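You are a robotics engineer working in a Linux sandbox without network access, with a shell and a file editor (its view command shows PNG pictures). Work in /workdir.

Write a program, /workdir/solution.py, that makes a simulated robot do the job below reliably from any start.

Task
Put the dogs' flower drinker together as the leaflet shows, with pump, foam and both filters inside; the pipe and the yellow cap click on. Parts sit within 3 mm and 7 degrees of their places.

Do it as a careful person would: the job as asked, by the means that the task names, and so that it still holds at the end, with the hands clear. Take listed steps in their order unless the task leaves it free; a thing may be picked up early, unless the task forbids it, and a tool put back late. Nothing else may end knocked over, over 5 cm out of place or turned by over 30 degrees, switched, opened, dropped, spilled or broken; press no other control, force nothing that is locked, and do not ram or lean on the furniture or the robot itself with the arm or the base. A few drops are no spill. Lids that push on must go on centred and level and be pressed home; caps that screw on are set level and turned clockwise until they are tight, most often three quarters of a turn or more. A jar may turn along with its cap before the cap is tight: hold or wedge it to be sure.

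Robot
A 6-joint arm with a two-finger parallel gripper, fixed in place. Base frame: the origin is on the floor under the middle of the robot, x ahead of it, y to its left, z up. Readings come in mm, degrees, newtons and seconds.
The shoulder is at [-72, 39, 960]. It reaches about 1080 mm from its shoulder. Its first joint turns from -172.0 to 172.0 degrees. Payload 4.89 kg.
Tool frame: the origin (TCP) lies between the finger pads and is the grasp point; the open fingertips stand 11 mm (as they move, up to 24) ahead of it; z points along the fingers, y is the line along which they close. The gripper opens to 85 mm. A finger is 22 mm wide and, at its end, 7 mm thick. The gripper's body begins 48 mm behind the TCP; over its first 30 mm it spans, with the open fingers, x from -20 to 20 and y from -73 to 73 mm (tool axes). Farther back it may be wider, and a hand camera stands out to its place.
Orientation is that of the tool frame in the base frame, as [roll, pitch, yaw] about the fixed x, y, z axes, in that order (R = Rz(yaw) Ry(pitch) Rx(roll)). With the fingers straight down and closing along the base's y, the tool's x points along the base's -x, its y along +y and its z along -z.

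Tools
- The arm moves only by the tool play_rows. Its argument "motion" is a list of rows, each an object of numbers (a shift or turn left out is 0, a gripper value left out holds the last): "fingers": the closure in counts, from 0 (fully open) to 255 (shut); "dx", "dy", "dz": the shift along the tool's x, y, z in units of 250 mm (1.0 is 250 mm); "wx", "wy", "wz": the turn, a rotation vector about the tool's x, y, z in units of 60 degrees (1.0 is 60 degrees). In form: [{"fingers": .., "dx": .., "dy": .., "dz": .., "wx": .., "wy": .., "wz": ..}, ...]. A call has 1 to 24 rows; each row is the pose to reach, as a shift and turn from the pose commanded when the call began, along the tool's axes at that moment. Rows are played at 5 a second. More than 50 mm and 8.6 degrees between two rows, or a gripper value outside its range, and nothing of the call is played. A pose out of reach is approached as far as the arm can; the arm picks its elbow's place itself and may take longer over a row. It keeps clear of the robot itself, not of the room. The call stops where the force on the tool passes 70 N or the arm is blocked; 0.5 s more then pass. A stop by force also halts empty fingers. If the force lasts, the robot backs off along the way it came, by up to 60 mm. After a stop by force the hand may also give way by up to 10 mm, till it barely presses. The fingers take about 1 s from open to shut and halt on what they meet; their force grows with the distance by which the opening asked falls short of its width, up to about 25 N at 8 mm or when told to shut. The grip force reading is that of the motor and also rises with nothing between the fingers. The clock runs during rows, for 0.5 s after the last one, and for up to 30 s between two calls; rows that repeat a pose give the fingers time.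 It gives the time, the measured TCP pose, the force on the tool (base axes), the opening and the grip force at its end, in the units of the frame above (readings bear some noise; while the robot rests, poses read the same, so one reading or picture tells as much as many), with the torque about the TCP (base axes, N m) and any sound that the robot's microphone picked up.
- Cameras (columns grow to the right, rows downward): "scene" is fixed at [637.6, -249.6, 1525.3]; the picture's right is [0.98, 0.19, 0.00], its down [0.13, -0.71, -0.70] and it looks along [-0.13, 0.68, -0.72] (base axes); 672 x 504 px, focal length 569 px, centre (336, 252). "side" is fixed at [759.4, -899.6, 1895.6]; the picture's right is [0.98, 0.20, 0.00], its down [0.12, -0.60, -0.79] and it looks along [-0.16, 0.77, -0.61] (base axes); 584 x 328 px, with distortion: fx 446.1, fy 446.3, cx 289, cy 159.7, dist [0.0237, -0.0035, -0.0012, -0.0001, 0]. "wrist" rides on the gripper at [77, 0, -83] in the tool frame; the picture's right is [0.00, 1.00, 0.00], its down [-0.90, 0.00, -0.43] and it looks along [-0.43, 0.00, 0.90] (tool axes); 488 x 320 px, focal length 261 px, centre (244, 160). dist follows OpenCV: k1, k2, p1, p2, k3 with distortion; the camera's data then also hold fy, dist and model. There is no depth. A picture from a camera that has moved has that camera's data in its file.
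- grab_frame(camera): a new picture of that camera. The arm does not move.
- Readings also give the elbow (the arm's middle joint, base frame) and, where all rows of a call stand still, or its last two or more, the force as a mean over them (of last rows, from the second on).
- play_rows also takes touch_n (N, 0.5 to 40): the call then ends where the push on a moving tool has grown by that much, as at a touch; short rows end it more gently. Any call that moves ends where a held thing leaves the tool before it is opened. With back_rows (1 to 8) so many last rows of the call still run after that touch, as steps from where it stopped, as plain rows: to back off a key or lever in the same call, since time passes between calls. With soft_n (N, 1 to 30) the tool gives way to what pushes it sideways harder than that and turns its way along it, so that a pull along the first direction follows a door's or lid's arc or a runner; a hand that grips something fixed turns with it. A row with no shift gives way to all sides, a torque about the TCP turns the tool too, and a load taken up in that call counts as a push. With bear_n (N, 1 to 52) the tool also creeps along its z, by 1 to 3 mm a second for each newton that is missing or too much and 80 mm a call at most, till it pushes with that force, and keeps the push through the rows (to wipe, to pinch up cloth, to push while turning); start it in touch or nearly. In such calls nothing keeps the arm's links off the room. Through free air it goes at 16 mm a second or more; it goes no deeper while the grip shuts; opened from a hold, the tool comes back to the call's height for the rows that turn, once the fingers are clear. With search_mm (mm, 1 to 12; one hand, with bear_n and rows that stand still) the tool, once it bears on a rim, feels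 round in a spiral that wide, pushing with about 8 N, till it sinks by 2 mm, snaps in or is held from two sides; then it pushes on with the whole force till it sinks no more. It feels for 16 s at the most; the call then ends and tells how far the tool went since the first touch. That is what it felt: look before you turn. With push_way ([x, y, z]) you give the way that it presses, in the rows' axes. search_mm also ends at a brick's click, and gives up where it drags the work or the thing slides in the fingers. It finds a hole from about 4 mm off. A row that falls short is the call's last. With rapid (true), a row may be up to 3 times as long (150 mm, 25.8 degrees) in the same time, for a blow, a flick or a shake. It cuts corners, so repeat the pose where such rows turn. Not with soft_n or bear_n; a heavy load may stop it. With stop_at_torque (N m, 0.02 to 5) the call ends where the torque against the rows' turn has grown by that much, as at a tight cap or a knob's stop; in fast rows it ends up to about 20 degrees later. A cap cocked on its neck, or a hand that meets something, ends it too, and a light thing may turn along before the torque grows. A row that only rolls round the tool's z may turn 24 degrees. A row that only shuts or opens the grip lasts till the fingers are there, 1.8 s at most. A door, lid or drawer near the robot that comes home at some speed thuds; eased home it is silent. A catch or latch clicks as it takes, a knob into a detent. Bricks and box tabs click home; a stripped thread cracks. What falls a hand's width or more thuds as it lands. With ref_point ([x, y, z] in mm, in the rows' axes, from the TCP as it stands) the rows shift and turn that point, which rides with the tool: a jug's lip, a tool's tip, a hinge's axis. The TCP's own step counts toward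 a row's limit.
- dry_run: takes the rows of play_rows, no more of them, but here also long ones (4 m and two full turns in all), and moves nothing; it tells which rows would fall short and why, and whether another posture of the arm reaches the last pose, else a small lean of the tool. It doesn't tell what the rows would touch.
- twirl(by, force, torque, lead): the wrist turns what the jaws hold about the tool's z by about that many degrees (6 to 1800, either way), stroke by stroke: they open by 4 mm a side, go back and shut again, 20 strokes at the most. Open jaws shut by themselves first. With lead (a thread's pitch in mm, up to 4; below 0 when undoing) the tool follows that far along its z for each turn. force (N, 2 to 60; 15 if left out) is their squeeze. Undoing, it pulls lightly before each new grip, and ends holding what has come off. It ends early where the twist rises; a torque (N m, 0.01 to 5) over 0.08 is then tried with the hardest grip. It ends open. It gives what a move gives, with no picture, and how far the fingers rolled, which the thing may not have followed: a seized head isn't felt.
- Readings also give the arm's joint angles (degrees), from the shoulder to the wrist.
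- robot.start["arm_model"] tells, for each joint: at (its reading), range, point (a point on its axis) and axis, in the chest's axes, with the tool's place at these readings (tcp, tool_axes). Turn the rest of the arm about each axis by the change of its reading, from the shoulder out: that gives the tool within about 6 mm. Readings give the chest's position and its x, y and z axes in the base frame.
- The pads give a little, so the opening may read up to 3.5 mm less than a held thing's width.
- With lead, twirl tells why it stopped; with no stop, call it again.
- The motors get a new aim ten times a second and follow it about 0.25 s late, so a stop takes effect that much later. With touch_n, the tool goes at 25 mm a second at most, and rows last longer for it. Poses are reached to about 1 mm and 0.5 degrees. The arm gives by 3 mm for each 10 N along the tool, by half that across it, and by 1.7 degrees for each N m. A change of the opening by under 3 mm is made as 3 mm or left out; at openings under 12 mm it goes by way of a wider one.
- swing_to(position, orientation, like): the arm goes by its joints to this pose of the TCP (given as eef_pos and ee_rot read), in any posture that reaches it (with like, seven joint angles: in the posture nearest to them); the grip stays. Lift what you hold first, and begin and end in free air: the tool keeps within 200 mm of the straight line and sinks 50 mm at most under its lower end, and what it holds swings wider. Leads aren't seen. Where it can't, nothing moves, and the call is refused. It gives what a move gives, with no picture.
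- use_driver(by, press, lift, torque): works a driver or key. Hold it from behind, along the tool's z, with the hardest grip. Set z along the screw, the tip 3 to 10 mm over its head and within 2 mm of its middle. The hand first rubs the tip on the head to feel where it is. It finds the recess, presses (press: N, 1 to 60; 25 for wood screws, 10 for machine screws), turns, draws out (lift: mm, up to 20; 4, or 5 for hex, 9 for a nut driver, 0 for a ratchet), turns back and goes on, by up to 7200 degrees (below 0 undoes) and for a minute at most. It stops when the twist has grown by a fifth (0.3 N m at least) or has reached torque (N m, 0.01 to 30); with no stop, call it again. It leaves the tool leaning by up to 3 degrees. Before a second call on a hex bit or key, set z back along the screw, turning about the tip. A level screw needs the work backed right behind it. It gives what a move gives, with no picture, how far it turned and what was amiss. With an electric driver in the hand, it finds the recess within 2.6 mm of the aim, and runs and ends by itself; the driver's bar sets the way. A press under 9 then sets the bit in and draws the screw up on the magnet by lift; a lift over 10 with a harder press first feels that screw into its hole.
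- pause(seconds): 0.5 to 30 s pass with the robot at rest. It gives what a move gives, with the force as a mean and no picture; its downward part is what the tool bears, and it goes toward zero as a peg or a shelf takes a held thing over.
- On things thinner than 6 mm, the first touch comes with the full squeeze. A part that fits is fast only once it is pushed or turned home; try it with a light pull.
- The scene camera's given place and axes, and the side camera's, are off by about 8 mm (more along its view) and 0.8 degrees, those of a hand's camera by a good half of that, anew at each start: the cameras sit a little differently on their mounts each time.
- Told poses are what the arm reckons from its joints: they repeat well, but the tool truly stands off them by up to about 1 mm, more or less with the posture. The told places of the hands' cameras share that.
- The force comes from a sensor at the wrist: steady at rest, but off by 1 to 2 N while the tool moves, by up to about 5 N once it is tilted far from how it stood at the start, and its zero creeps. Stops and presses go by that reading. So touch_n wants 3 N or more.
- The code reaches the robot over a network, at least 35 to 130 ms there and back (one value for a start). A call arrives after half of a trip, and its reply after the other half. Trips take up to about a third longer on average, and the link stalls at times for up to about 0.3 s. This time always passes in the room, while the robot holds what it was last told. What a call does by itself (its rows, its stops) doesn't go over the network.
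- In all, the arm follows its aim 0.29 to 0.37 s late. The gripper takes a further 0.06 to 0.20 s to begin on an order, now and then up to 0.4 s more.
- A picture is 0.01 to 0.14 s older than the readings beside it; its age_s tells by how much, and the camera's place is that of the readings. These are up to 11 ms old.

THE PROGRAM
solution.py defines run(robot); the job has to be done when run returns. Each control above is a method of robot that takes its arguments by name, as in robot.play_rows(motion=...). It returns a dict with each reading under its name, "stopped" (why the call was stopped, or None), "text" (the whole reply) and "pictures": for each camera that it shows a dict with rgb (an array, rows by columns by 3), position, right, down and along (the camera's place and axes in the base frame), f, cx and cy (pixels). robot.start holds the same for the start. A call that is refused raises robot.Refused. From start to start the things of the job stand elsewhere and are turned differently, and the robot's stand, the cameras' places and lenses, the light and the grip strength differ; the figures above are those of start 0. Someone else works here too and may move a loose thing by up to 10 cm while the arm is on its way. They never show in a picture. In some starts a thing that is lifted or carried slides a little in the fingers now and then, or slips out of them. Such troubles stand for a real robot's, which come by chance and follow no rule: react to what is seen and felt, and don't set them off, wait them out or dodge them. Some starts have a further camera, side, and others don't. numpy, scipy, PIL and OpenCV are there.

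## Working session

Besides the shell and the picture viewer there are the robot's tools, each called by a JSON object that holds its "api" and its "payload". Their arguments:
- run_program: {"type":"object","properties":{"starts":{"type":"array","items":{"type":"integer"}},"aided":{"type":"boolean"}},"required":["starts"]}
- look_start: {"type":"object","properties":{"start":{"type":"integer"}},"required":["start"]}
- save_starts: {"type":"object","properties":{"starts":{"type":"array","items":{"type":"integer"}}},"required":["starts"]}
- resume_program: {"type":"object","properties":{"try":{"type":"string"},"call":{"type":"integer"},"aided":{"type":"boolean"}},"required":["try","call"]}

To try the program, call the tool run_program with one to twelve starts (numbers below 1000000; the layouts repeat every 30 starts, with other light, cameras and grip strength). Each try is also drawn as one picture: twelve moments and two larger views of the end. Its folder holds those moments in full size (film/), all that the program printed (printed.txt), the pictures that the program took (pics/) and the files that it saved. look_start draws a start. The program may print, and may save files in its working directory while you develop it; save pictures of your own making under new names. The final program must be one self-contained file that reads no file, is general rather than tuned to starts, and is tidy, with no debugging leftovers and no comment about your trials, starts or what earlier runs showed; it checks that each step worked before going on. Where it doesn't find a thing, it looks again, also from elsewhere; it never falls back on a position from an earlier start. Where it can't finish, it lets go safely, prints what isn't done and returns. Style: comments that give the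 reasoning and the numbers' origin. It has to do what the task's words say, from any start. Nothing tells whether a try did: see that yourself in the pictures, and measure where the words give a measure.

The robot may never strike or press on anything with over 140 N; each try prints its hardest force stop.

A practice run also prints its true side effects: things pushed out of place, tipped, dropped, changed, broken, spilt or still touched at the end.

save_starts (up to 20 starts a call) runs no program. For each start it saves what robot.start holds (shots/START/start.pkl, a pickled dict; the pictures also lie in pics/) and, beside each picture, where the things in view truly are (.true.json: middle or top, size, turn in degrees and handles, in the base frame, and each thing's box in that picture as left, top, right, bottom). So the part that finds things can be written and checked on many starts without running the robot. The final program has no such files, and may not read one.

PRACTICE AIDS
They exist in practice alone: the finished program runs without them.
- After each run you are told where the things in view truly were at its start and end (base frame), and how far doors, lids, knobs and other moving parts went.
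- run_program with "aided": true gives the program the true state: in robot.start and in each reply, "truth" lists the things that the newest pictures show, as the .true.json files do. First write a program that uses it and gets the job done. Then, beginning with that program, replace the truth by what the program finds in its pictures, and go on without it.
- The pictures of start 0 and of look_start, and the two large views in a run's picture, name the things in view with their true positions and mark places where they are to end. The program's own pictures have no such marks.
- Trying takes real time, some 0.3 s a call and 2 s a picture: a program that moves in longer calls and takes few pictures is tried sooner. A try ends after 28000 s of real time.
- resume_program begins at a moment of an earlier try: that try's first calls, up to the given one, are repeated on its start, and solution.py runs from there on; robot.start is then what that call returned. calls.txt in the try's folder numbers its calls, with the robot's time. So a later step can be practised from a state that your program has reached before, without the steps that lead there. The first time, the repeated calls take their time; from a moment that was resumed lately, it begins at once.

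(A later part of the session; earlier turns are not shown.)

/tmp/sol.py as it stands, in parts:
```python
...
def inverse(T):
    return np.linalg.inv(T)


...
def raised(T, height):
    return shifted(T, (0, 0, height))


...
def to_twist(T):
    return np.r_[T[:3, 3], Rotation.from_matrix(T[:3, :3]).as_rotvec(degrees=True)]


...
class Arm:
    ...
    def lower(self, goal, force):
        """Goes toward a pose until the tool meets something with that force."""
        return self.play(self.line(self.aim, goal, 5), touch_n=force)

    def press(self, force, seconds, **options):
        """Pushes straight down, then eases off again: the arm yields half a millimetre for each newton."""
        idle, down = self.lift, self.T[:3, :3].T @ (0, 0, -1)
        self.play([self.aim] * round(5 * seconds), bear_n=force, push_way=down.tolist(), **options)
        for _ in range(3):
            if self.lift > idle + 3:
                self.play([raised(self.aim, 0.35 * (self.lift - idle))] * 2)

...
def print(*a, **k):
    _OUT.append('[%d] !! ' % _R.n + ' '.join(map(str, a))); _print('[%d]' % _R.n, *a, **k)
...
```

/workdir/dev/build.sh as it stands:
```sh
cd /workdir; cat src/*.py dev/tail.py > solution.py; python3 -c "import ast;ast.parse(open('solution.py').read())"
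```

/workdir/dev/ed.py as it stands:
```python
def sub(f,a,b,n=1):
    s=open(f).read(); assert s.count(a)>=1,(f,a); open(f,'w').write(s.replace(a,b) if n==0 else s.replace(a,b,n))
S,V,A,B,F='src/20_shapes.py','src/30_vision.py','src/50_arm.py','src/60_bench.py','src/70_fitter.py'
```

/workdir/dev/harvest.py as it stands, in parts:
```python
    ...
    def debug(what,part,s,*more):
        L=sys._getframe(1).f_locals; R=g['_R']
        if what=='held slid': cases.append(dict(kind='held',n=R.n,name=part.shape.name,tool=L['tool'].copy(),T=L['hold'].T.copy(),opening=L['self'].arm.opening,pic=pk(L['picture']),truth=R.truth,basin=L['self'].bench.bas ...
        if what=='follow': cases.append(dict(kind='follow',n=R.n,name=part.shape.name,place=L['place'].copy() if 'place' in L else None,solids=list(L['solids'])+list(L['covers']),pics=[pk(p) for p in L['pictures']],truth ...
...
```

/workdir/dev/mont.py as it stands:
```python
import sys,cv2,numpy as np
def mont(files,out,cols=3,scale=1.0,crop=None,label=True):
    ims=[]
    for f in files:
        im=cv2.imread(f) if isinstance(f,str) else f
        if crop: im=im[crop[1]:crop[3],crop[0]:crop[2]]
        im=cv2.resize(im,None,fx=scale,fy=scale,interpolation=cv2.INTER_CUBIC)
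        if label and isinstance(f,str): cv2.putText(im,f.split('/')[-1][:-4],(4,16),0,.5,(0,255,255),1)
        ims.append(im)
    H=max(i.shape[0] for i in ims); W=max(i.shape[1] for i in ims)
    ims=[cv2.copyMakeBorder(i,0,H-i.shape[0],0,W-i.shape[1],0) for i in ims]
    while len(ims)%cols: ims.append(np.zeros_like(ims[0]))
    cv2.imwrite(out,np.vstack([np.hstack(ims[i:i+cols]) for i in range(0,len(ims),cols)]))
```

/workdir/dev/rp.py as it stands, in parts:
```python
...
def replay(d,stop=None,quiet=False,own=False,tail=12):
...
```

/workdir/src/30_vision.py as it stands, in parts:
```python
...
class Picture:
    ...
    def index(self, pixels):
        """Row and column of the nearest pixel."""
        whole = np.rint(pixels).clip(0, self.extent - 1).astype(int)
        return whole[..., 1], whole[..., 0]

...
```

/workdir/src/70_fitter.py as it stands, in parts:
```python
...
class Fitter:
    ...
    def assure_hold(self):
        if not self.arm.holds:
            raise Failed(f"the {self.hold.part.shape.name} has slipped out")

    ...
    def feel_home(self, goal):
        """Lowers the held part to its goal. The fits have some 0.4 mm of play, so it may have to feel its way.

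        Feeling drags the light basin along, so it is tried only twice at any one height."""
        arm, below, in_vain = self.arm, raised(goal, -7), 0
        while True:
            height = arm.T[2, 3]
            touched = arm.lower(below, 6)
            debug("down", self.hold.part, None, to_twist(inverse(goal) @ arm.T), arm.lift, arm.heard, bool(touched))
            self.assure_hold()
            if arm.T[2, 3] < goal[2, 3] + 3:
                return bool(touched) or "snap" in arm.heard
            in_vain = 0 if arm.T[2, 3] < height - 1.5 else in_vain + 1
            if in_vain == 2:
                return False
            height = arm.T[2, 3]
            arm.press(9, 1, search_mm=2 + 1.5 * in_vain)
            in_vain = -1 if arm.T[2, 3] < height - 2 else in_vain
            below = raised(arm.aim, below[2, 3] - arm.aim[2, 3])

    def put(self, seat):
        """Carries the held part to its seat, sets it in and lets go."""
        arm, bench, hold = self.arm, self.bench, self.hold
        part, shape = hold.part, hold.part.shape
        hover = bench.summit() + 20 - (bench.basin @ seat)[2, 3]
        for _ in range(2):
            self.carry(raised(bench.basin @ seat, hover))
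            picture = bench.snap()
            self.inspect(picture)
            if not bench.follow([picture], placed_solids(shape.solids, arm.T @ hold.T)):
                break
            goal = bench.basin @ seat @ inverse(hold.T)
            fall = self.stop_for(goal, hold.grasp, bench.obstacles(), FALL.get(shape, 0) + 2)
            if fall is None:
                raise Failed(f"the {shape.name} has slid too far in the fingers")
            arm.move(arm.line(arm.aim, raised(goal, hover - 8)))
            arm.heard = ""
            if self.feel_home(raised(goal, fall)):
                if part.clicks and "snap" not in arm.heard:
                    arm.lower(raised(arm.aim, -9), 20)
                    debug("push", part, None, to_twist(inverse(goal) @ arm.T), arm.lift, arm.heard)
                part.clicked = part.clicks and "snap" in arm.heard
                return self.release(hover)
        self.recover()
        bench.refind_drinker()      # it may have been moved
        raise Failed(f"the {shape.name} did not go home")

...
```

```bash
cd /workdir && export OMP_NUM_THREADS=1 && python3 - <<'E'
import sys; sys.path[:0]=['dev']
from ed import *
s=open(F).read()
a=s.index("        arm, below, in_vain = self.arm"); b=s.index("    def put(self, seat):")
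s=s[:a]+'''        arm, below, stuck_at, widths = self.arm, raised(goal, -7), np.inf, []
        while True:
            touched = arm.lower(below, 6)
            debug("down", self.hold.part, None, to_twist(inverse(goal) @ arm.T), arm.lift, arm.heard, bool(touched))
            self.assure_hold()
            if arm.T[2, 3] < goal[2, 3] + 3:
                return bool(touched) or "snap" in arm.heard
            if arm.T[2, 3] < stuck_at - 2:
                stuck_at, widths = arm.T[2, 3], [2, 3.5]
            if not widths:
                return False
            arm.press(9, 1, search_mm=widths.pop(0))
            below = raised(arm.aim, below[2, 3] - arm.aim[2, 3])

'''+s[b:]
open(F,'w').write(s)
from rp import *
import time; t=time.time()
g=replay('017_start15',stop=185,tail=30)
print(time.time()-t)
E
```

```text
-> End('diverged at 176: grab_frame vs play_rows')
[109] grip filter 50.0 [110.6  -0.   -0. ] [ 0.3  0.6 -0. ] 0
[113] held slid filter m0.84 s0.92 c1.43 v0.69 at [607.1 574.2 883.9] err [ 1.1 -0.8 -1.1] tilt 0/2 [-0.8 -0.7  0.2  0.2 -2.  -0.6] firm 0.83
[113] follow pan m0.69 s0.97 c1.26 v0.53 at [621.4 524.2 809.8] err [ 1.4 -1.8 -0.2] tilt 0/0 [0.6 0.8 0.  0.  0.  0. ]
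[115] down filter [ 0.6 -0.1  0.4  0.3 -2.2 -0.7] 1.1  True
[120] follow pan m0.97 s0.97 c1.15 v0.89 at [621.4 524.2 809.8] err [ 1.4 -0.8 -0.2] tilt 0/0 [ 0.1  0.   0.   0.   0.  -0. ]
[120] seated filter m1.00 s1.00 c1.43 v1.00 at [608.4 572.9 805.7] err [ 0.4 -1.1 -0.3] tilt 0/0 [-0.3  0.1 -0.5  0.2  0.3  0.1]
[122] close filter m1.00 s1.00 c1.43 v1.00 at [736.9 294.2 750.1] err [ 0.9 -0.8 -0.9] tilt 0/0
[124] settle filter m0.89 s0.89 c1.20 v1.00 at [736.8 294.  750.3] err [ 0.8 -1.  -0.7] tilt 0/0 free 0.96 [ 0.1 -0.  -0.2 -0.1 -0.7  0. ] True
[127] grip filter 50.0 [-20.   0.   0.] [-0.2  0.6  1. ] 0
[130] held slid filter m0.86 s0.86 c1.41 v0.82 at [634.7 474.8 884.3] err [ 0.7 -0.2 -0.7] tilt 0/0 [ 1.3 -0.1 -0.2 -0.  -0.  -0. ] firm 0.86
[130] follow pan m0.68 s1.00 c1.36 v0.51 at [621.2 524.3 809.8] err [ 1.2 -0.7 -0.2] tilt 0/0 [-0.2 -0.2  0.  -0.   0.   0.1]
[132] down filter [-0.1 -0.5 -0.1 -0.1  0.1  0.1] 0.8  True
[137] follow pan m0.97 s0.97 c1.10 v0.83 at [620.9 524.7 809.8] err [ 0.9 -0.3 -0.2] tilt 0/0 [-0.4 -0.2  0.  -0.   0.   0. ]
[137] seated filter m1.00 s1.00 c1.43 v1.00 at [634.  476.2 806. ] err [-0.  -0.8 -0. ] tilt 0/0 [ 0.  -0.  -0.3 -0.3 -0.2  0. ]
[139] close deck m0.98 s0.98 c1.38 v1.00 at [842.8 363.3 754.5] err [ 0.8 -0.7 -0.5] tilt 0/0
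[141] settle deck m0.98 s0.98 c1.35 v0.97 at [842.8 363.1 754.3] err [ 0.8 -0.9 -0.7] tilt 0/0 free 0.98 [-0.  -0.   0.1 -0.   0.2  0. ] True
[144] grip deck 42.4 [28.8  0.   0. ] [ 0.2 -0.1  0.1] 0
[148] held slid deck m0.78 s0.84 c1.43 v0.70 at [621.3 523.7 888.4] err [ 0.3 -0.3  0.4] tilt 0/0 [-0.3 -0.7 -0.6  0.1 -0.1 -0. ] firm 0.84
[148] follow pan m0.21 s0.96 c1.43 v0.17 at [620.1 523.7 809.8] err [ 0.1 -1.3 -0.2] tilt 0/0 [ 0.7 -1.   0.  -0.  -0.  -0.2]
[150] down deck [ 0.3  0.2 -0.6  0.1 -0.1 -0.3] 0.3  True
[155] seated deck m0.97 s0.97 c1.33 v0.93 at [620.8 524.4 824.3] err [ 0.8 -0.6 -0.7] tilt 0/0 [ 0.3 -0.1  0.   0.4  0.1  0.3]
[157] close daisy m1.00 s1.00 c1.43 v1.00 at [807.3 226.4 750.1] err [ 0.3 -0.6 -0.9] tilt 0/0
[159] settle daisy m0.98 s0.98 c1.10 v1.00 at [807.6 226.2 750.3] err [ 0.6 -0.8 -0.7] tilt 0/0 free 0.99 [ 0.  -0.   0.4 -0.1 -0.   0. ] True
[162] grip daisy 57.2 [21.3  0.   0. ] [-0.1  0.1  0.6] 0.0
[165] held slid daisy m0.89 s0.89 c1.02 v0.93 at [621.7 524.1 884.3] err [ 0.7 -0.9 -0.7] tilt 0/0 [ 0.1 -0.9 -0.3  0.  -0.1  0.1] firm 0.89
[165] follow deck m0.88 s1.00 c1.43 v0.66 at [621.  524.3 824.3] err [ 1.  -0.7 -0.7] tilt 0/0 [ 0.4 -0.1  0.   0.   0.   0.3]
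[167] down daisy [-0.4  0.2  0.  -0.1  0.1  0.1] 2.0  True
[172] follow deck m0.99 s0.99 c1.43 v0.82 at [620.8 524.5 824.3] err [ 0.8 -0.5 -0.7] tilt 0/0 [-0.3 -0.1  0.  -0.   0.  -0. ]
[172] seated daisy m0.87 s0.87 c1.10 v1.00 at [620.5 524.2 843.7] err [ 0.5 -0.8  0.7] tilt 0/1 [ 0.3 -0.5  1.4 -0.8 -0.7 -0.5]
[174] close cap m0.95 s0.95 c1.43 v1.00 at [732.3 194.9 751.6] err [ 0.3 -1.1 -0.4] tilt 0/0
34.757808208465576
```

```bash
cd /workdir && sh dev/build.sh && cp -r src dev/src_018 && python3 -c "import ast;ast.parse(open('solution.py').read())"
```

```text
(no output)
```

{"api": "run_program", "payload": {"starts": [19,20,21], "aided": true}}

```text
start 19: the program ran to its end; ended at 1609 s after 593 calls; force stops 0; side effects: none; picture: runs/018_start19/film.png
truly, at the start (base frame, mm): drinker basin middle [530.0, 384.0, 771.0], turned -24.0 degrees; drinker pump middle [171.0, 531.0, 764.0], turned -44.0 degrees; filter foam middle [253.0, 444.0, 759.0], turned -134.0 degrees; filter pan middle [331.0, 584.0, 760.0], turned -44.0 degrees; charcoal filter middle [563.0, 162.0, 751.0], turned -53.0 degrees; charcoal filter middle [622.0, 109.0, 751.0], turned -107.0 degrees; drinking deck middle [760.0, 193.0, 755.0], turned -53.0 degrees; daisy ring middle [710.0, 60.0, 751.0], turned -53.0 degrees; riser pipe middle [355.0, 429.0, 753.0], turned -136.0 degrees; spout cap middle [652.0, 16.0, 752.0], turned -53.0 degrees; drinker parts tray middle [289.0, 541.0, 748.0], turned -44.0 degrees
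truly, at the end (base frame, mm): drinker basin middle [530.0, 384.0, 771.0], turned -24.0 degrees; drinker pump middle [523.0, 387.0, 768.0], turned -23.0 degrees; filter foam middle [477.0, 407.0, 763.0], turned 156.0 degrees; filter pan middle [530.0, 383.0, 810.0], turned -24.0 degrees; charcoal filter middle [484.0, 403.0, 806.0], turned -23.0 degrees; charcoal filter middle [576.0, 363.0, 806.0], turned 156.0 degrees; drinking deck middle [530.0, 383.0, 825.0], turned -25.0 degrees; daisy ring middle [531.0, 384.0, 843.0], turned -68.0 degrees; riser pipe middle [531.0, 384.0, 818.0], turned -119.0 degrees; spout cap middle [535.0, 365.0, 858.0], turned -16.0 degrees; drinker parts tray middle [700.0, 147.0, 746.0], turned -53.0 degrees
[73] Trying again: a move was INJECTED: the held thing left the tool.
[139] Trying again: a move was INJECTED: the held thing left the tool.
[187] Trying again: a move was INJECTED: the held thing left the tool.
[233] Trying again: a move was INJECTED: the held thing left the tool.
[259] Trying again: the daisy does not sit right.
[281] Trying again: a move was INJECTED: the held thing left the tool.
[310] Trying again: the cap was not found.
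[338] Trying again: the cap was not found.
[366] Trying again: the cap was not found.
[394] Trying again: the cap was not found.
[422] Trying again: the cap was not found.
[452] Trying again: the cap was not found.
[480] Trying again: the cap was not found.
[509] Trying again: the cap was not found.
[537] Trying again: the cap was not found.
[565] Trying again: the cap was not found.
[593] Trying again: the cap was not found.
[593] Giving up: the cap could not be fitted. Not fitted: cap.
[593] cpu 756 calls 593

start 20: the program ran to its end; ended at 617 s after 291 calls; force stops 0; side effects: none; picture: runs/018_start20/film.png
truly, at the start (base frame, mm): drinker basin middle [642.0, 358.0, 771.0], turned -175.0 degrees; drinker pump middle [281.0, 489.0, 764.0], turned -43.0 degrees; filter foam middle [349.0, 426.0, 759.0], turned -43.0 degrees; filter pan middle [417.0, 537.0, 760.0], turned 146.0 degrees; charcoal filter middle [774.0, 125.0, 751.0], turned -141.0 degrees; charcoal filter middle [693.0, 114.0, 751.0], turned -60.0 degrees; drinking deck middle [896.0, 158.0, 755.0], turned -53.0 degrees; daisy ring middle [844.0, 26.0, 751.0], turned -53.0 degrees; riser pipe middle [377.0, 381.0, 753.0], turned 13.0 degrees; spout cap middle [734.0, 73.0, 752.0], turned -132.0 degrees; drinker parts tray middle [835.0, 113.0, 746.0], turned -53.0 degrees
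truly, at the end (base frame, mm): drinker basin middle [642.0, 358.0, 771.0], turned -175.0 degrees; drinker pump middle [650.0, 359.0, 768.0], turned -175.0 degrees; filter foam middle [699.0, 363.0, 763.0], turned -175.0 degrees; filter pan middle [642.0, 358.0, 810.0], turned -174.0 degrees; charcoal filter middle [691.0, 364.0, 806.0], turned -174.0 degrees; charcoal filter middle [592.0, 354.0, 806.0], turned 6.0 degrees; drinking deck middle [642.0, 358.0, 825.0], turned 6.0 degrees; daisy ring middle [642.0, 358.0, 843.0], turned -40.0 degrees; riser pipe middle [642.0, 358.0, 818.0], turned 153.0 degrees; spout cap middle [642.0, 358.0, 859.0], turned -99.0 degrees; drinker leaflet middle [830.0, 540.0, 873.0], turned -48.0 degrees; drinker parts tray middle [399.0, 502.0, 748.0], turned -43.0 degrees; drinker parts tray middle [835.0, 113.0, 746.0], turned -53.0 degrees
[27] Trying again: a move was INJECTED: the held thing left the tool.
[73] Trying again: a move was INJECTED: the held thing left the tool.
[119] Trying again: a move was INJECTED: the held thing left the tool.
[152] Trying again: a move was INJECTED: the held thing left the tool.
[187] Trying again: the filter has slipped out.
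[209] Trying again: a move was INJECTED: the held thing left the tool.
[291] The drinker is put together.
[291] cpu 181 calls 291

start 21: the program ran to its end; ended at 5227 s after 1145 calls; force stops 0; side effects: none; picture: runs/018_start21/film.png
truly, at the start (base frame, mm): drinker basin middle [695.0, 401.0, 771.0], turned 71.0 degrees; drinker pump middle [361.0, 446.0, 764.0], turned -135.0 degrees; filter foam middle [315.0, 525.0, 759.0], turned -76.0 degrees; filter pan middle [443.0, 624.0, 760.0], turned -48.0 degrees; charcoal filter middle [829.0, 143.0, 751.0], turned -141.0 degrees; charcoal filter middle [755.0, 124.0, 751.0], turned 3.0 degrees; drinking deck middle [946.0, 144.0, 755.0], turned -63.0 degrees; daisy ring middle [791.0, 18.0, 751.0], turned 33.0 degrees; riser pipe middle [438.0, 476.0, 753.0], turned -171.0 degrees; spout cap middle [858.0, 84.0, 752.0], turned 27.0 degrees
truly, at the end (base frame, mm): drinker basin middle [690.0, 396.0, 771.0], turned 70.0 degrees; drinker pump middle [688.0, 388.0, 768.0], turned 70.0 degrees; filter foam middle [672.0, 342.0, 763.0], turned -110.0 degrees; filter pan middle [576.0, 436.0, 781.0], turned -110.0 degrees; charcoal filter middle [829.0, 143.0, 751.0], turned -141.0 degrees; charcoal filter middle [755.0, 124.0, 751.0], turned 3.0 degrees; drinking deck middle [946.0, 144.0, 755.0], turned -63.0 degrees; daisy ring middle [791.0, 18.0, 751.0], turned 33.0 degrees; riser pipe middle [690.0, 395.0, 818.0], turned 176.0 degrees; spout cap middle [858.0, 84.0, 752.0], turned 27.0 degrees; drinker parts tray middle [879.0, 110.0, 746.0], turned -63.0 degrees
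[44] Trying again: a move was INJECTED: the held thing left the tool.
[92] Trying again: a move was INJECTED: the held thing left the tool.
[125] Trying again: a move was stopped in row 5: the held thing left the tool; the commanded pose is now the measured one.
[139] Trying again: a move was INJECTED: the held thing left the tool.
[239] Trying again: the pan was not found.
[339] Trying again: the pan was not found.
[428] Trying again: the pan was not found.
[530] Trying again: the pan was not found.
[633] Trying again: the pan was not found.
[732] Trying again: the pan was not found.
[834] Trying again: the pan was not found.
[934] Trying again: the pan was not found.
[1041] Trying again: the pan was not found.
[1145] Trying again: the pan was not found.
[1145] Giving up: the pan could not be fitted. Not fitted: pan, filter, filter, deck, daisy, cap.
[1145] cpu 3448 calls 1145
```

```bash
cd /workdir && ls runs | tail -5 && sed -n '/\[22[0-9]\]/,$p' runs/018_start19/debug.txt | head -70 | cut -c1-190
```

```text
017_start18
017_start7
018_start19
018_start20
018_start21
[224] seated deck m0.98 s0.98 c1.34 v0.95 at [530.  381.9 823.8] err [-0.  -1.1 -1.2] tilt 0/0 [-0.3 -1.3 -0.   0.4 -0.2 -0.4]
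[226] close daisy m1.00 s1.00 c1.25 v1.00 at [710.2  59.4 749.5] err [ 0.2 -0.6 -1.5] tilt 0/0
[228] settle daisy m0.97 s0.97 c1.15 v1.00 at [710.2  59.4 749.8] err [ 0.2 -0.6 -1.2] tilt 0/0 free 0.99 [-0.   0.  -0.1  0.1  0.2  0. ] True
[231] grip daisy 57.2 [14.8 -0.  -0. ] [ 0.4 -0.3  0.1] 0.0
[233] ======== INJECT daisy row 14 of travel
[233] >> INJECTED: the held thing left the tool | None
[233] !! Trying again: a move was INJECTED: the held thing left the tool.
[236] search daisy m0.90 s0.90 c1.43 v1.00 at [561.8 323.8 823. ] err [ 0.8 -1.2 -2. ] tilt 0/3
[238] examine above daisy m0.97 s0.97 c1.41 v1.00 at [560.9 323.7 823.5] err [-0.1 -1.3 -1.5] tilt 0/1
[240] examine daisy m0.96 s0.96 c1.26 v1.00 at [560.9 323.7 823.7] err [-0.1 -1.3 -1.3] tilt 0/1
[242] settle daisy m0.90 s0.90 c1.18 v1.00 at [560.8 323.9 823.7] err [-0.2 -1.1 -1.3] tilt 0/1 free 0.95 [-0.  -0.1 69.9 -1.1  0.   0. ] False
[245] grip daisy 57.2 [80.6 -1.  -0.4] [0.1 0.1 0.4] 0.0
[249] held slid daisy m0.86 s0.86 c1.08 v0.93 at [531.7 382.7 884.1] err [ 0.7 -1.3 -0.9] tilt 1/0 [-1.1 -1.3 -0.8 -0.1 -0.2 -0. ] firm 0.86
[249] follow deck m0.89 s0.97 c1.38 v0.68 at [530.1 382.1 823.8] err [ 0.1 -0.9 -1.2] tilt 0/0 [-0.4 -1.2 -0.   0.   0.  -0.4]
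[251] down daisy [ -0.5  -0.4 -14.3   0.1  -0.2   0.2] -1.2  True
[254] down daisy [-0.9 -0.7  2.4  0.3  0.1  0.3] 0.8  True
[259] follow deck m0.96 s0.96 c1.43 v0.83 at [530.4 382.2 823.8] err [ 0.4 -0.8 -1.2] tilt 0/0 [ 0.2  0.3 -0.   0.   0.  -0.3]
[259] seated daisy m0.92 s0.92 c1.10 v1.00 at [531.  382.  842.2] err [ 1.  -1.  -0.8] tilt 0/0 [ 0.6 -0.   0.3 -0.4  0.   6.1]
[259] !! Trying again: the daisy does not sit right.
[261] close daisy m0.99 s0.99 c1.10 v1.00 at [530.9 381.9 841.8] err [ 0.9 -1.1 -1.2] tilt 0/1
[263] settle daisy m0.92 s0.92 c1.10 v1.00 at [530.7 382.  842.2] err [ 0.7 -1.  -0.8] tilt 0/1 free 0.95 [-0.  -0.1 88.4 -0.8  0.3  0. ] False
[266] grip daisy 57.2 [49.1 -0.8 -0. ] [-0.   0.4  0.3] 0.0
[272] follow deck m0.98 s0.98 c1.43 v0.83 at [530.3 382.2 823.8] err [ 0.3 -0.8 -1.2] tilt 0/0 [-0.1 -0.  -0.   0.   0.   0. ]
[272] seated daisy m0.94 s0.94 c1.10 v1.00 at [531.4 382.4 842. ] err [ 0.4 -1.6 -1. ] tilt 0/0 [ 0.9  0.5  0.2 -0.4  0.1  1.3]
[274] close cap m0.98 s0.98 c1.43 v1.00 at [652.1  15.1 750.7] err [ 0.1 -0.9 -1.3] tilt 0/1
[276] settle cap m0.94 s0.94 c1.43 v1.00 at [652.2  14.8 751.3] err [ 0.2 -1.2 -0.7] tilt 0/0 free 0.95 [ 0.   0.1  0.2  0.3 -0.1  0. ] True
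[279] grip cap 22.7 [ 0.8  0.  -0. ] [ 0.4 -0.3 -0.1] 0
[281] ======== INJECT cap row 18 of travel
[281] >> INJECTED: the held thing left the tool | None
[281] !! Trying again: a move was INJECTED: the held thing left the tool.
[284] search cap
[287] search cap m0.38 s0.83 c0.61 v0.60 at [822.2 441.3 754.6] err [ 287.2   76.3 -103.4] tilt 3/83
[289] search cap
[291] search cap
[293] search cap
[296] search cap
[298] search cap
[300] search cap
[302] search cap m0.57 s0.85 c1.43 v0.53 at [549.4 352.3 823.9] err [ 14.4 -12.7 -34.1] tilt 3/112
[304] examine above cap
[304] search cap
[306] search cap
[308] search cap
[310] search cap
[310] !! Trying again: the cap was not found.
[312] search cap
[315] search cap m0.40 s0.76 c0.59 v0.71 at [817.4 441.3 758.3] err [282.4  76.3 -99.7] tilt 3/108
[317] search cap
[319] search cap
[321] search cap
[324] search cap
[326] search cap
[328] search cap
[330] search cap m0.57 s0.85 c1.39 v0.53 at [547.5 352.9 828.2] err [ 12.5 -12.1 -29.8] tilt 3/111
[332] examine above cap
[332] search cap
[334] search cap
[336] search cap
[338] search cap
[338] !! Trying again: the cap was not found.
[340] search cap
[343] search cap
[345] search cap
[347] search cap
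[349] search cap
[352] search cap
[354] search cap
[356] search cap
[358] search cap m0.57 s0.85 c1.39 v0.53 at [550.6 351.8 822.4] err [ 15.6 -13.2 -35.6] tilt 3/115
[360] examine above cap
```

View /workdir/runs/018_start19/film.png

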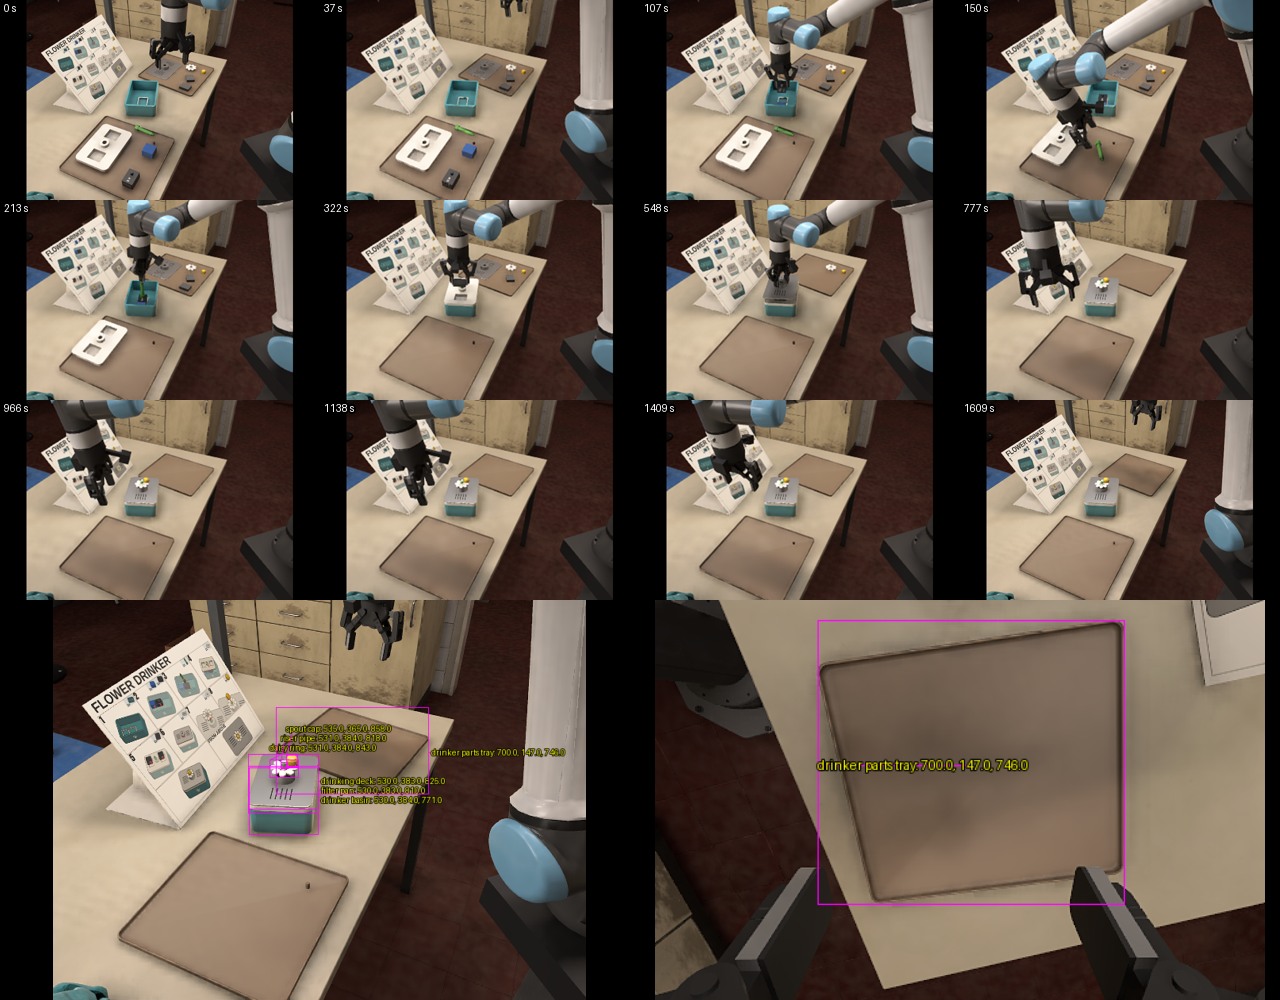

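```bash
cd /workdir && grep -n "" runs/018_start21/debug.txt | sed -n '/\[10[0-9]\]/,$p' | head -75 | cut -c1-175
```

```text
66:[100] settle pipe m0.87 s0.87 c1.32 v1.00 at [435.6 471.  753.3] err [ 0.6 -1.   1.3] tilt 93/92 free 0.81 [-3.5 -0.  -0.2 -0.  -1.4  0.5] False
67:[103] grip pipe 14.1 [-170.   -46.8    0.7] [ 0.2  0.1 -0. ] 0.0
68:[107] held slid pipe m0.85 s0.85 c1.29 v0.82 at [691.2 394.3 861.5] err [ 0.2 -0.7  0.5] tilt 1/0 [ 0.6 -0.8 -0.2 -0.1  0.1  0.1] firm 0.85
69:[107] follow basin m0.56 s0.98 c2.39 v0.43 at [690.6 394.6 771. ] err [ 0.6 -1.4  0. ] tilt 0/0 [-0.5  1.   0.   0.  -0.  -0. ]
70:[109] down pipe [-1.8 -0.3 -0.8  0.1 -0.3  0.2] 4.9  True
71:[110] push pipe [-0.3 -0.3  0.2  0.1 -1.4  0.2] 19.0 snap
72:[116] follow basin m0.78 s0.78 c2.01 v0.83 at [691.9 394.8 771. ] err [ 1.9 -1.2  0. ] tilt 0/0 [ 0.6 -1.2 -0.   0.  -0.   0. ]
73:[116] seated pipe m0.83 s0.83 c1.28 v1.00 at [690.7 394.6 819.1] err [-0.3 -0.4  1.1] tilt 0/1 [-1.1  1.7  1.1  1.   0.8 -0. ]
74:[118] close pan m0.98 s0.98 c1.14 v0.98 at [445.  623.6 761.2] err [ 1.  -0.4  1.2] tilt 0/0
75:[118] refresh cap
76:[120] settle pan m0.57 s0.57 c1.27 v1.00 at [444.8 624.4 756.5] err [ 0.8  0.4 -3.5] tilt 0/0 free 0.97 [ 0.   0.   4.4  0.1 -0.1  0. ] True
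77:[123] grip pan 30.7 [57.  0.  0.] [0.3 0.8 2.5] 0
78:[125] >> stopped in row 5: the held thing left the tool; the commande | None
79:[125] !! Trying again: a move was stopped in row 5: the held thing left the tool; the commanded pose is now the measured one.
80:[128] search pan m0.98 s0.98 c1.34 v1.00 at [470.7 598.4 761. ] err [ 1.7 -0.6  1. ] tilt 0/0
81:[130] examine above pan m1.00 s1.00 c1.19 v0.99 at [470.4 598.8 760.8] err [ 1.4 -0.2  0.8] tilt 0/0
82:[132] examine pan m0.94 s0.94 c1.25 v1.00 at [470.6 598.7 760.4] err [ 1.6 -0.3  0.4] tilt 0/0
83:[132] refresh cap
84:[134] settle pan m0.58 s0.58 c1.26 v1.00 at [470.8 599.6 756.5] err [ 1.8  0.6 -3.5] tilt 0/0 free 0.94 [ 0.   0.   4.   0.1 -0.1  0. ] True
85:[137] grip pan 30.7 [50.7  0.   0. ] [-0.1  0.9  2.4] 0
86:[139] ======== INJECT pan row 11 of travel
87:[139] >> INJECTED: the held thing left the tool | None
88:[139] !! Trying again: a move was INJECTED: the held thing left the tool.
89:[141] search pan m0.94 s0.94 c1.33 v1.00 at [577.2 435.4 781.4] err [ 1.2 -0.6  0.4] tilt 29/28
90:[143] examine above pan m1.00 s1.00 c1.33 v1.00 at [577.1 435.6 780.9] err [ 1.1 -0.4 -0.1] tilt 29/29
91:[145] examine pan m0.46 s0.46 c1.21 v0.99 at [584.2 430.5 774.1] err [ 8.2 -5.5 -6.9] tilt 29/13
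92:[145] search pan m0.87 s0.87 c1.34 v1.00 at [576.8 435.5 781.1] err [ 0.8 -0.5  0.1] tilt 29/27
93:[147] examine above pan m0.98 s0.98 c1.32 v1.00 at [577.2 435.5 781.1] err [ 1.2 -0.5  0.1] tilt 29/29
94:[149] examine pan m0.53 s0.53 c1.30 v1.00 at [580.1 434.4 781.4] err [ 4.1 -1.6  0.4] tilt 29/26
95:[151] search pan m0.52 s0.52 c1.33 v0.99 at [773.9 438.7 860.3] err [197.9   2.7  79.3] tilt 29/21
96:[153] examine above pan m0.42 s0.42 c1.39 v0.96 at [815.1 455.9 844.8] err [239.1  19.9  63.8] tilt 29/18
97:[153] search pan m0.50 s0.50 c1.30 v0.99 at [594.5 410.5 828.8] err [ 18.5 -25.5  47.8] tilt 29/19
98:[155] examine above pan m0.52 s0.52 c1.34 v0.95 at [596.9 436.5 825.3] err [20.9  0.5 44.3] tilt 29/21
99:[157] examine pan m0.48 s0.48 c1.24 v0.90 at [572.9 437.5 790.2] err [-3.1  1.5  9.2] tilt 29/7
100:[159] search pan m0.97 s0.97 c1.18 v0.78 at [576.9 434.7 782.3] err [ 0.9 -1.3  1.3] tilt 29/29
101:[161] examine above pan m0.97 s0.97 c1.32 v1.00 at [577.2 435.6 781. ] err [ 1.2 -0.4  0. ] tilt 29/29
102:[163] examine pan m0.43 s0.43 c1.17 v0.99 at [583.4 431.2 780.4] err [ 7.4 -4.8 -0.6] tilt 29/12
103:[163] search pan m0.96 s0.96 c1.16 v0.78 at [576.9 434.7 782.1] err [ 0.9 -1.3  1.1] tilt 29/29
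104:[165] examine above pan m0.99 s0.99 c1.30 v1.00 at [577.5 435.5 780.9] err [ 1.5 -0.5 -0.1] tilt 29/29
105:[167] examine pan m0.44 s0.44 c1.16 v1.00 at [587.1 431.7 786.5] err [11.1 -4.3  5.5] tilt 29/14
106:[169] search pan m0.46 s0.46 c1.13 v0.99 at [944.  141.2 756.2] err [ 368.  -294.8  -24.8] tilt 29/1
107:[171] examine above pan m0.56 s0.56 c1.12 v0.99 at [941.8 148.4 756.6] err [ 365.8 -287.6  -24.4] tilt 29/1
108:[173] examine pan m0.37 s0.37 c1.05 v0.97 at [931.  139.7 787.1] err [ 355.  -296.3    6.1] tilt 29/17
109:[173] search pan m0.38 s0.57 c1.43 v0.50 at [878.4 415.  793. ] err [302.4 -21.   12. ] tilt 29/24
110:[175] search pan m0.56 s0.59 c1.40 v0.72 at [970.8 468.9 760.6] err [394.8  32.9 -20.4] tilt 29/0
111:[177] examine above pan m0.55 s0.55 c1.25 v1.00 at [937.9 443.3 789.8] err [361.9   7.3   8.8] tilt 29/20
112:[180] examine pan m0.48 s0.48 c1.17 v1.00 at [935.  443.3 791.7] err [359.    7.3  10.7] tilt 29/21
113:[180] search pan m0.48 s0.66 c1.43 v0.55 at [840.  535.4 761.5] err [264.   99.4 -19.5] tilt 29/0
114:[182] examine above pan m0.57 s0.57 c1.39 v0.95 at [863.4 503.5 790.2] err [287.4  67.5   9.2] tilt 29/20
115:[184] examine pan m0.52 s0.52 c1.38 v1.00 at [864.2 504.  789.5] err [288.2  68.    8.5] tilt 29/19
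116:[186] search pan m0.52 s0.53 c1.39 v0.73 at [951.5 462.7 787.2] err [375.5  26.7   6.2] tilt 29/19
117:[188] examine above pan m0.47 s0.47 c1.27 v0.96 at [969.2 447.6 775.7] err [393.2  11.6  -5.3] tilt 29/20
118:[190] examine pan m0.43 s0.43 c1.18 v1.00 at [949.6 465.3 789.4] err [373.6  29.3   8.4] tilt 29/19
119:[190] search pan m0.51 s0.51 c1.02 v0.90 at [612.  398.6 840.1] err [ 36.  -37.4  59.1] tilt 29/24
120:[192] examine above pan m0.46 s0.46 c1.32 v0.93 at [601.2 436.6 831.6] err [25.2  0.6 50.6] tilt 29/23
121:[194] examine pan m0.43 s0.43 c1.20 v1.00 at [593.4 416.5 817.3] err [ 17.4 -19.5  36.3] tilt 29/17
122:[196] search pan m0.69 s0.69 c1.40 v0.83 at [725.9 625.9 784.6] err [149.9 189.9   3.6] tilt 29/24
123:[198] examine above pan m0.49 s0.49 c1.34 v1.00 at [735.1 632.  775. ] err [159.1 196.   -6. ] tilt 29/19
124:[200] examine pan m0.37 s0.37 c1.31 v0.95 at [745.1 635.9 798.7] err [169.1 199.9  17.7] tilt 29/23
125:[200] search pan m0.58 s0.60 c1.23 v0.72 at [815.1 712.8 759.7] err [239.1 276.8 -21.3] tilt 29/0
126:[202] examine above pan m0.49 s0.49 c1.21 v1.00 at [803.6 742.2 791.2] err [227.6 306.2  10.2] tilt 29/17
127:[204] examine pan m0.47 s0.47 c1.15 v1.00 at [822.  727.9 807.5] err [246.  291.9  26.5] tilt 29/22
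128:[206] search pan m0.51 s0.51 c1.12 v0.92 at [919.5 188.9 759.6] err [ 343.5 -247.1  -21.4] tilt 29/1
129:[208] examine above pan m0.57 s0.57 c1.06 v0.92 at [939.  152.6 758.1] err [ 363.  -283.4  -22.9] tilt 29/1
130:[210] examine pan m0.35 s0.35 c0.98 v1.00 at [924.7 176.7 773.9] err [ 348.7 -259.3   -7.1] tilt 29/6
131:[210] search pan m0.32 s0.38 c0.93 v0.68 at [777.5 325.4 806.4] err [ 201.5 -110.6   25.4] tilt 29/21
132:[212] search pan m0.99 s0.99 c1.33 v1.00 at [577.4 435.8 781.2] err [ 1.4 -0.2  0.2] tilt 29/29
133:[214] examine above pan m0.99 s0.99 c1.34 v1.00 at [577.5 435.5 781. ] err [ 1.5 -0.5 -0. ] tilt 29/29
134:[216] examine pan m0.43 s0.43 c1.22 v0.96 at [581.5 430.5 770.7] err [  5.5  -5.5 -10.3] tilt 29/9
135:[216] search pan m0.99 s0.99 c1.33 v1.00 at [577.4 435.8 781.1] err [ 1.4 -0.2  0.1] tilt 29/29
136:[218] examine above pan m0.98 s0.98 c1.31 v1.00 at [577.4 435.5 780.8] err [ 1.4 -0.5 -0.2] tilt 29/29
137:[220] examine pan m0.40 s0.40 c1.18 v1.00 at [586.5 431.8 786.7] err [10.5 -4.2  5.7] tilt 29/16
138:[223] search pan m0.99 s0.99 c1.39 v0.99 at [577.3 435.8 780.9] err [ 1.3 -0.2 -0.1] tilt 29/29
139:[225] examine above pan m0.99 s0.99 c1.34 v1.00 at [577.4 435.4 781. ] err [ 1.4 -0.6 -0. ] tilt 29/29
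140:[227] examine pan m0.43 s0.43 c1.17 v1.00 at [586.3 431.8 788.2] err [10.3 -4.2  7.2] tilt 29/17
```

View /workdir/runs/018_start21/film.png

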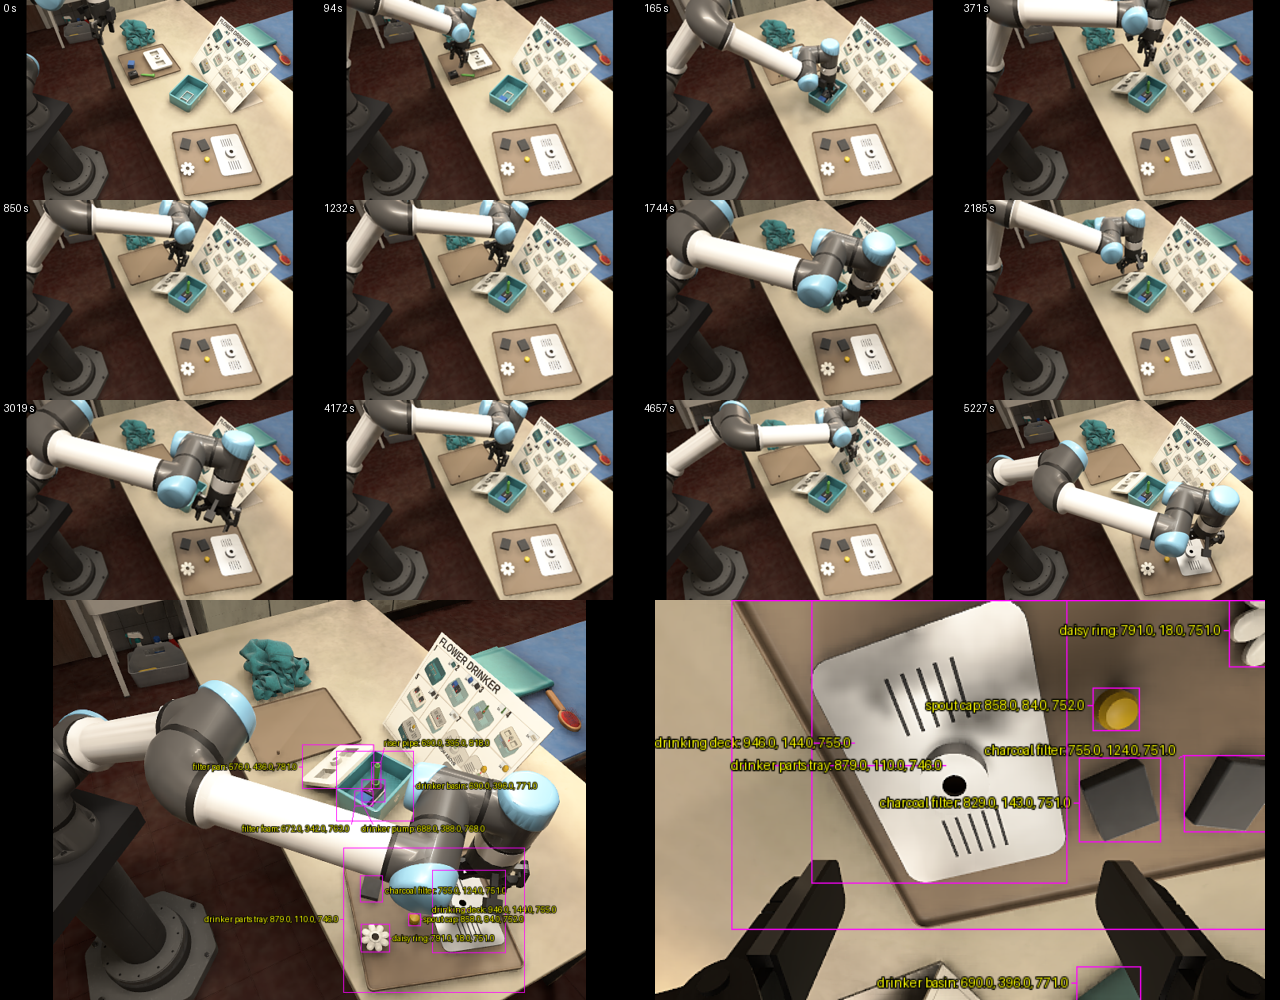

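```bash
cd /workdir && export OMP_NUM_THREADS=1 && grep -h "\] tray" runs/01[4-8]*/debug.txt | awk '{print $4}' | tr '\n' ' '; echo; grep -E "tray|survey" runs/018_start21/debug.txt | cut -c1-150; echo; grep -vE "follow|close|refresh" runs/018_start20/debug.txt | sed -n '/\[2[0-9]\]/,$p' | cut -c1-170 | grep -E "INJECT |!!|search|examine|seated|>>" | head -70
```

```text
s0.89 s0.94 s0.89 s0.80 s0.95 s0.80 s0.90 s0.86 s0.65 s0.55 s0.56 s0.47 s0.85 s0.88 s0.93 s0.94 s0.95 s0.91 s0.41 s0.48 s0.87 s0.73 s0.88 s0.86 s0.91 s0.83 s0.81 s0.54 s0.98 s0.94 s0.86 s0.86 s0.95 s0.80 s0.94 s0.91 s0.96 s0.85 s0.95 s0.85 s0.94 s0.64 s0.95 s0.81 s0.77 s0.49 
[18] survey pan m0.99 s0.99 c1.27 v1.00 at [445.  623.7 760.8] err [ 2.  -0.3  0.8] tilt 0/0
[18] survey deck m0.99 s0.99 c1.43 v0.96 at [947.8 142.4 754.6] err [ 1.8 -1.6 -0.4] tilt 0/0
[18] survey pump m0.96 s0.96 c1.03 v1.00 at [361.4 445.2 758.2] err [ 0.4 -0.8 -5.8] tilt 0/0
[18] survey daisy m1.00 s1.00 c1.40 v1.00 at [792.4  16.2 749.7] err [ 1.4 -1.8 -1.3] tilt 0/0
[18] survey foam m0.74 s1.00 c1.29 v0.56 at [315.  524.7 759.1] err [-0.  -0.3  0.1] tilt 0/0
[18] survey pipe m0.67 s0.70 c1.30 v1.00 at [438.6 475.5 753.4] err [ 0.6 -0.5  0.4] tilt 93/93
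[18] survey filter m0.99 s0.99 c1.37 v1.00 at [756.2 122.3 751.3] err [ 1.2 -1.7  0.3] tilt 0/0
[18] survey filter m0.95 s0.95 c1.37 v1.00 at [830.7 141.4 751.1] err [ 1.7 -1.6  0.1] tilt 0/0
[18] survey cap m0.60 s0.60 c1.43 v1.00 at [859.1  82.3 752.5] err [ 1.1 -1.7  0.5] tilt 0/0
[18] tray  m0.77 s0.77 c1.43 v0.94
[18] tray  m0.39 s0.49 c0.83 v0.73

[27] ======== INJECT foam row 6 of travel
[27] >> INJECTED: the held thing left the tool | None
[27] !! Trying again: a move was INJECTED: the held thing left the tool.
[29] search foam m0.93 s0.98 c1.42 v1.00 at [454.7 406.3 761.9] err [-0.3  3.3 -0.1] tilt 90/80
[31] examine above foam m0.91 s0.96 c1.43 v1.00 at [454.1 402.3 765. ] err [-0.9 -0.7  3. ] tilt 90/93
[33] examine foam m0.80 s0.85 c1.41 v1.00 at [454.4 403.1 761.7] err [-0.6  0.1 -0.3] tilt 90/86
[64] seated foam m0.93 s0.93 c1.35 v1.00 at [699.7 362.1 762.7] err [ 0.7 -0.9 -0.3] tilt 0/2 [-1.   0.2 -0.   0.3  2.4 -0.3]
[73] ======== INJECT pump row 16 of travel
[73] >> INJECTED: the held thing left the tool | None
[73] !! Trying again: a move was INJECTED: the held thing left the tool.
[76] search pump m0.80 s0.99 c1.06 v1.00 at [597.3 381.2 769.9] err [ 0.3 -1.8 -3.1] tilt 13/10
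[78] examine above pump m0.82 s0.92 c1.03 v1.00 at [598.  381.2 769.9] err [ 1.  -1.8 -3.1] tilt 13/12
[80] examine pump m0.82 s0.87 c1.04 v1.00 at [598.1 380.9 768.5] err [ 1.1 -2.1 -4.5] tilt 13/12
[109] seated pump m0.92 s0.92 c1.43 v1.00 at [650.  357.6 763.1] err [ 0.  -1.4 -4.9] tilt 0/1 [-0.3  0.1  0.3  0.4  1.1 -0.1]
[119] ======== INJECT pipe row 0 of travel
[119] >> INJECTED: the held thing left the tool | None
[119] !! Trying again: a move was INJECTED: the held thing left the tool.
[121] search pipe m0.86 s0.87 c1.28 v1.00 at [378.5 392.1 752.3] err [ 0.5 -1.9  0.3] tilt 93/86
[123] examine above pipe m0.93 s0.94 c1.28 v1.00 at [378.5 392.5 754.2] err [ 0.5 -1.5  2.2] tilt 93/91
[125] examine pipe m0.81 s0.83 c1.32 v1.00 at [378.3 392.6 753.1] err [ 0.3 -1.4  1.1] tilt 93/92
[144] seated pipe m0.79 s0.79 c1.27 v1.00 at [641.5 356.7 818. ] err [-0.5 -1.3 -0. ] tilt 0/1 [ 1.2 -0.2  0.2  0.2 -0.6  0. ]
[152] ======== INJECT pan row 2 of other
[152] >> INJECTED: the held thing left the tool | None
[152] !! Trying again: a move was INJECTED: the held thing left the tool.
[155] search pan m1.00 s1.00 c1.38 v1.00 at [417.7 535.1 761.1] err [-0.3 -1.9  1.1] tilt 0/0
[157] examine above pan m0.99 s0.99 c1.23 v0.95 at [417.9 535.7 761. ] err [-0.1 -1.3  1. ] tilt 0/0
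[159] examine pan m0.97 s0.97 c1.27 v1.00 at [418.2 535.6 760.4] err [ 0.2 -1.4  0.4] tilt 0/0
[175] seated pan m0.90 s0.90 c1.32 v0.89 at [641.6 357.4 810.4] err [-0.4 -0.6  0.4] tilt 0/0 [ 0.7 -1.1  0.1 -0.5  0.1 -0. ]
[187] ======== INJECT filter row 7 of lower
[187] >> INJECTED: the held thing left the tool | None
[187] !! Trying again: the filter has slipped out.
[192] search filter m0.98 s0.98 c1.39 v0.85 at [690.1 361.7 812.8] err [-0.9 -2.3  6.8] tilt 0/5
[194] examine above filter m1.00 s1.00 c1.43 v1.00 at [690.5 361.6 815.6] err [-0.5 -2.4  9.6] tilt 0/3
[196] examine filter m0.82 s0.82 c1.43 v1.00 at [690.9 361.5 808.8] err [-0.1 -2.5  2.8] tilt 0/3
[199] seated filter m1.00 s1.00 c1.43 v1.00 at [691.3 362.2 806.4] err [ 0.3 -1.8  0.4] tilt 0/0 [-0.1 -0.1 -0.4  0.   0.2  0. ]
[209] ======== INJECT filter row 9 of travel
[209] >> INJECTED: the held thing left the tool | None
[209] !! Trying again: a move was INJECTED: the held thing left the tool.
[211] search filter m0.88 s0.88 c1.43 v1.00 at [551.3 133.1 747.3] err [-0.7 -0.9  0.3] tilt 180/0
[213] examine above filter m1.00 s1.00 c1.43 v1.00 at [551.2 133.3 747.6] err [-0.8 -0.7  0.6] tilt 180/2
[215] examine filter m0.93 s0.93 c1.41 v1.00 at [551.5 133.4 746.2] err [-0.5 -0.6 -0.8] tilt 180/1
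[230] seated filter m1.00 s1.00 c1.43 v1.00 at [591.8 352.2 806.8] err [-0.2 -1.8  0.8] tilt 180/1 [ 0.2  0.1  0.   0.2 -0.6 -0. ]
[248] seated deck m0.97 s0.97 c1.34 v0.92 at [642.5 356.9 824.8] err [ 0.5 -1.1 -0.2] tilt 0/0 [-0.7  0.2 -0.  -0.4 -0.1  0.1]
[265] seated daisy m0.93 s0.93 c1.11 v1.00 at [641.9 356.7 843.1] err [-0.1 -1.3  0.1] tilt 0/0 [ 0.5  0.5  0.3  0.2 -0.  -0.5]
[284] seated cap m0.88 s0.88 c1.32 v1.00 at [641.7 356.9 858.6] err [-0.3 -1.1 -0.4] tilt 0/1 [ 0.3  0.3  0.3  0.4  0.6 -0. ]
[287] seated deck m1.00 s1.00 c1.43 v0.82 at [642.5 357.  824.9] err [ 0.5 -1.  -0.1] tilt 0/1 [-0.3  0.1  0.1 -0.5 -0.3 -0.1]
[291] seated daisy m0.86 s0.93 c1.15 v0.69 at [641.7 356.5 842.4] err [-0.3 -1.5 -0.6] tilt 0/1 [ 0.5  0.6 -0.4  0.1  1.1 -0.4]
[291] !! The drinker is put together.
[291] !! cpu 181 calls 291
```

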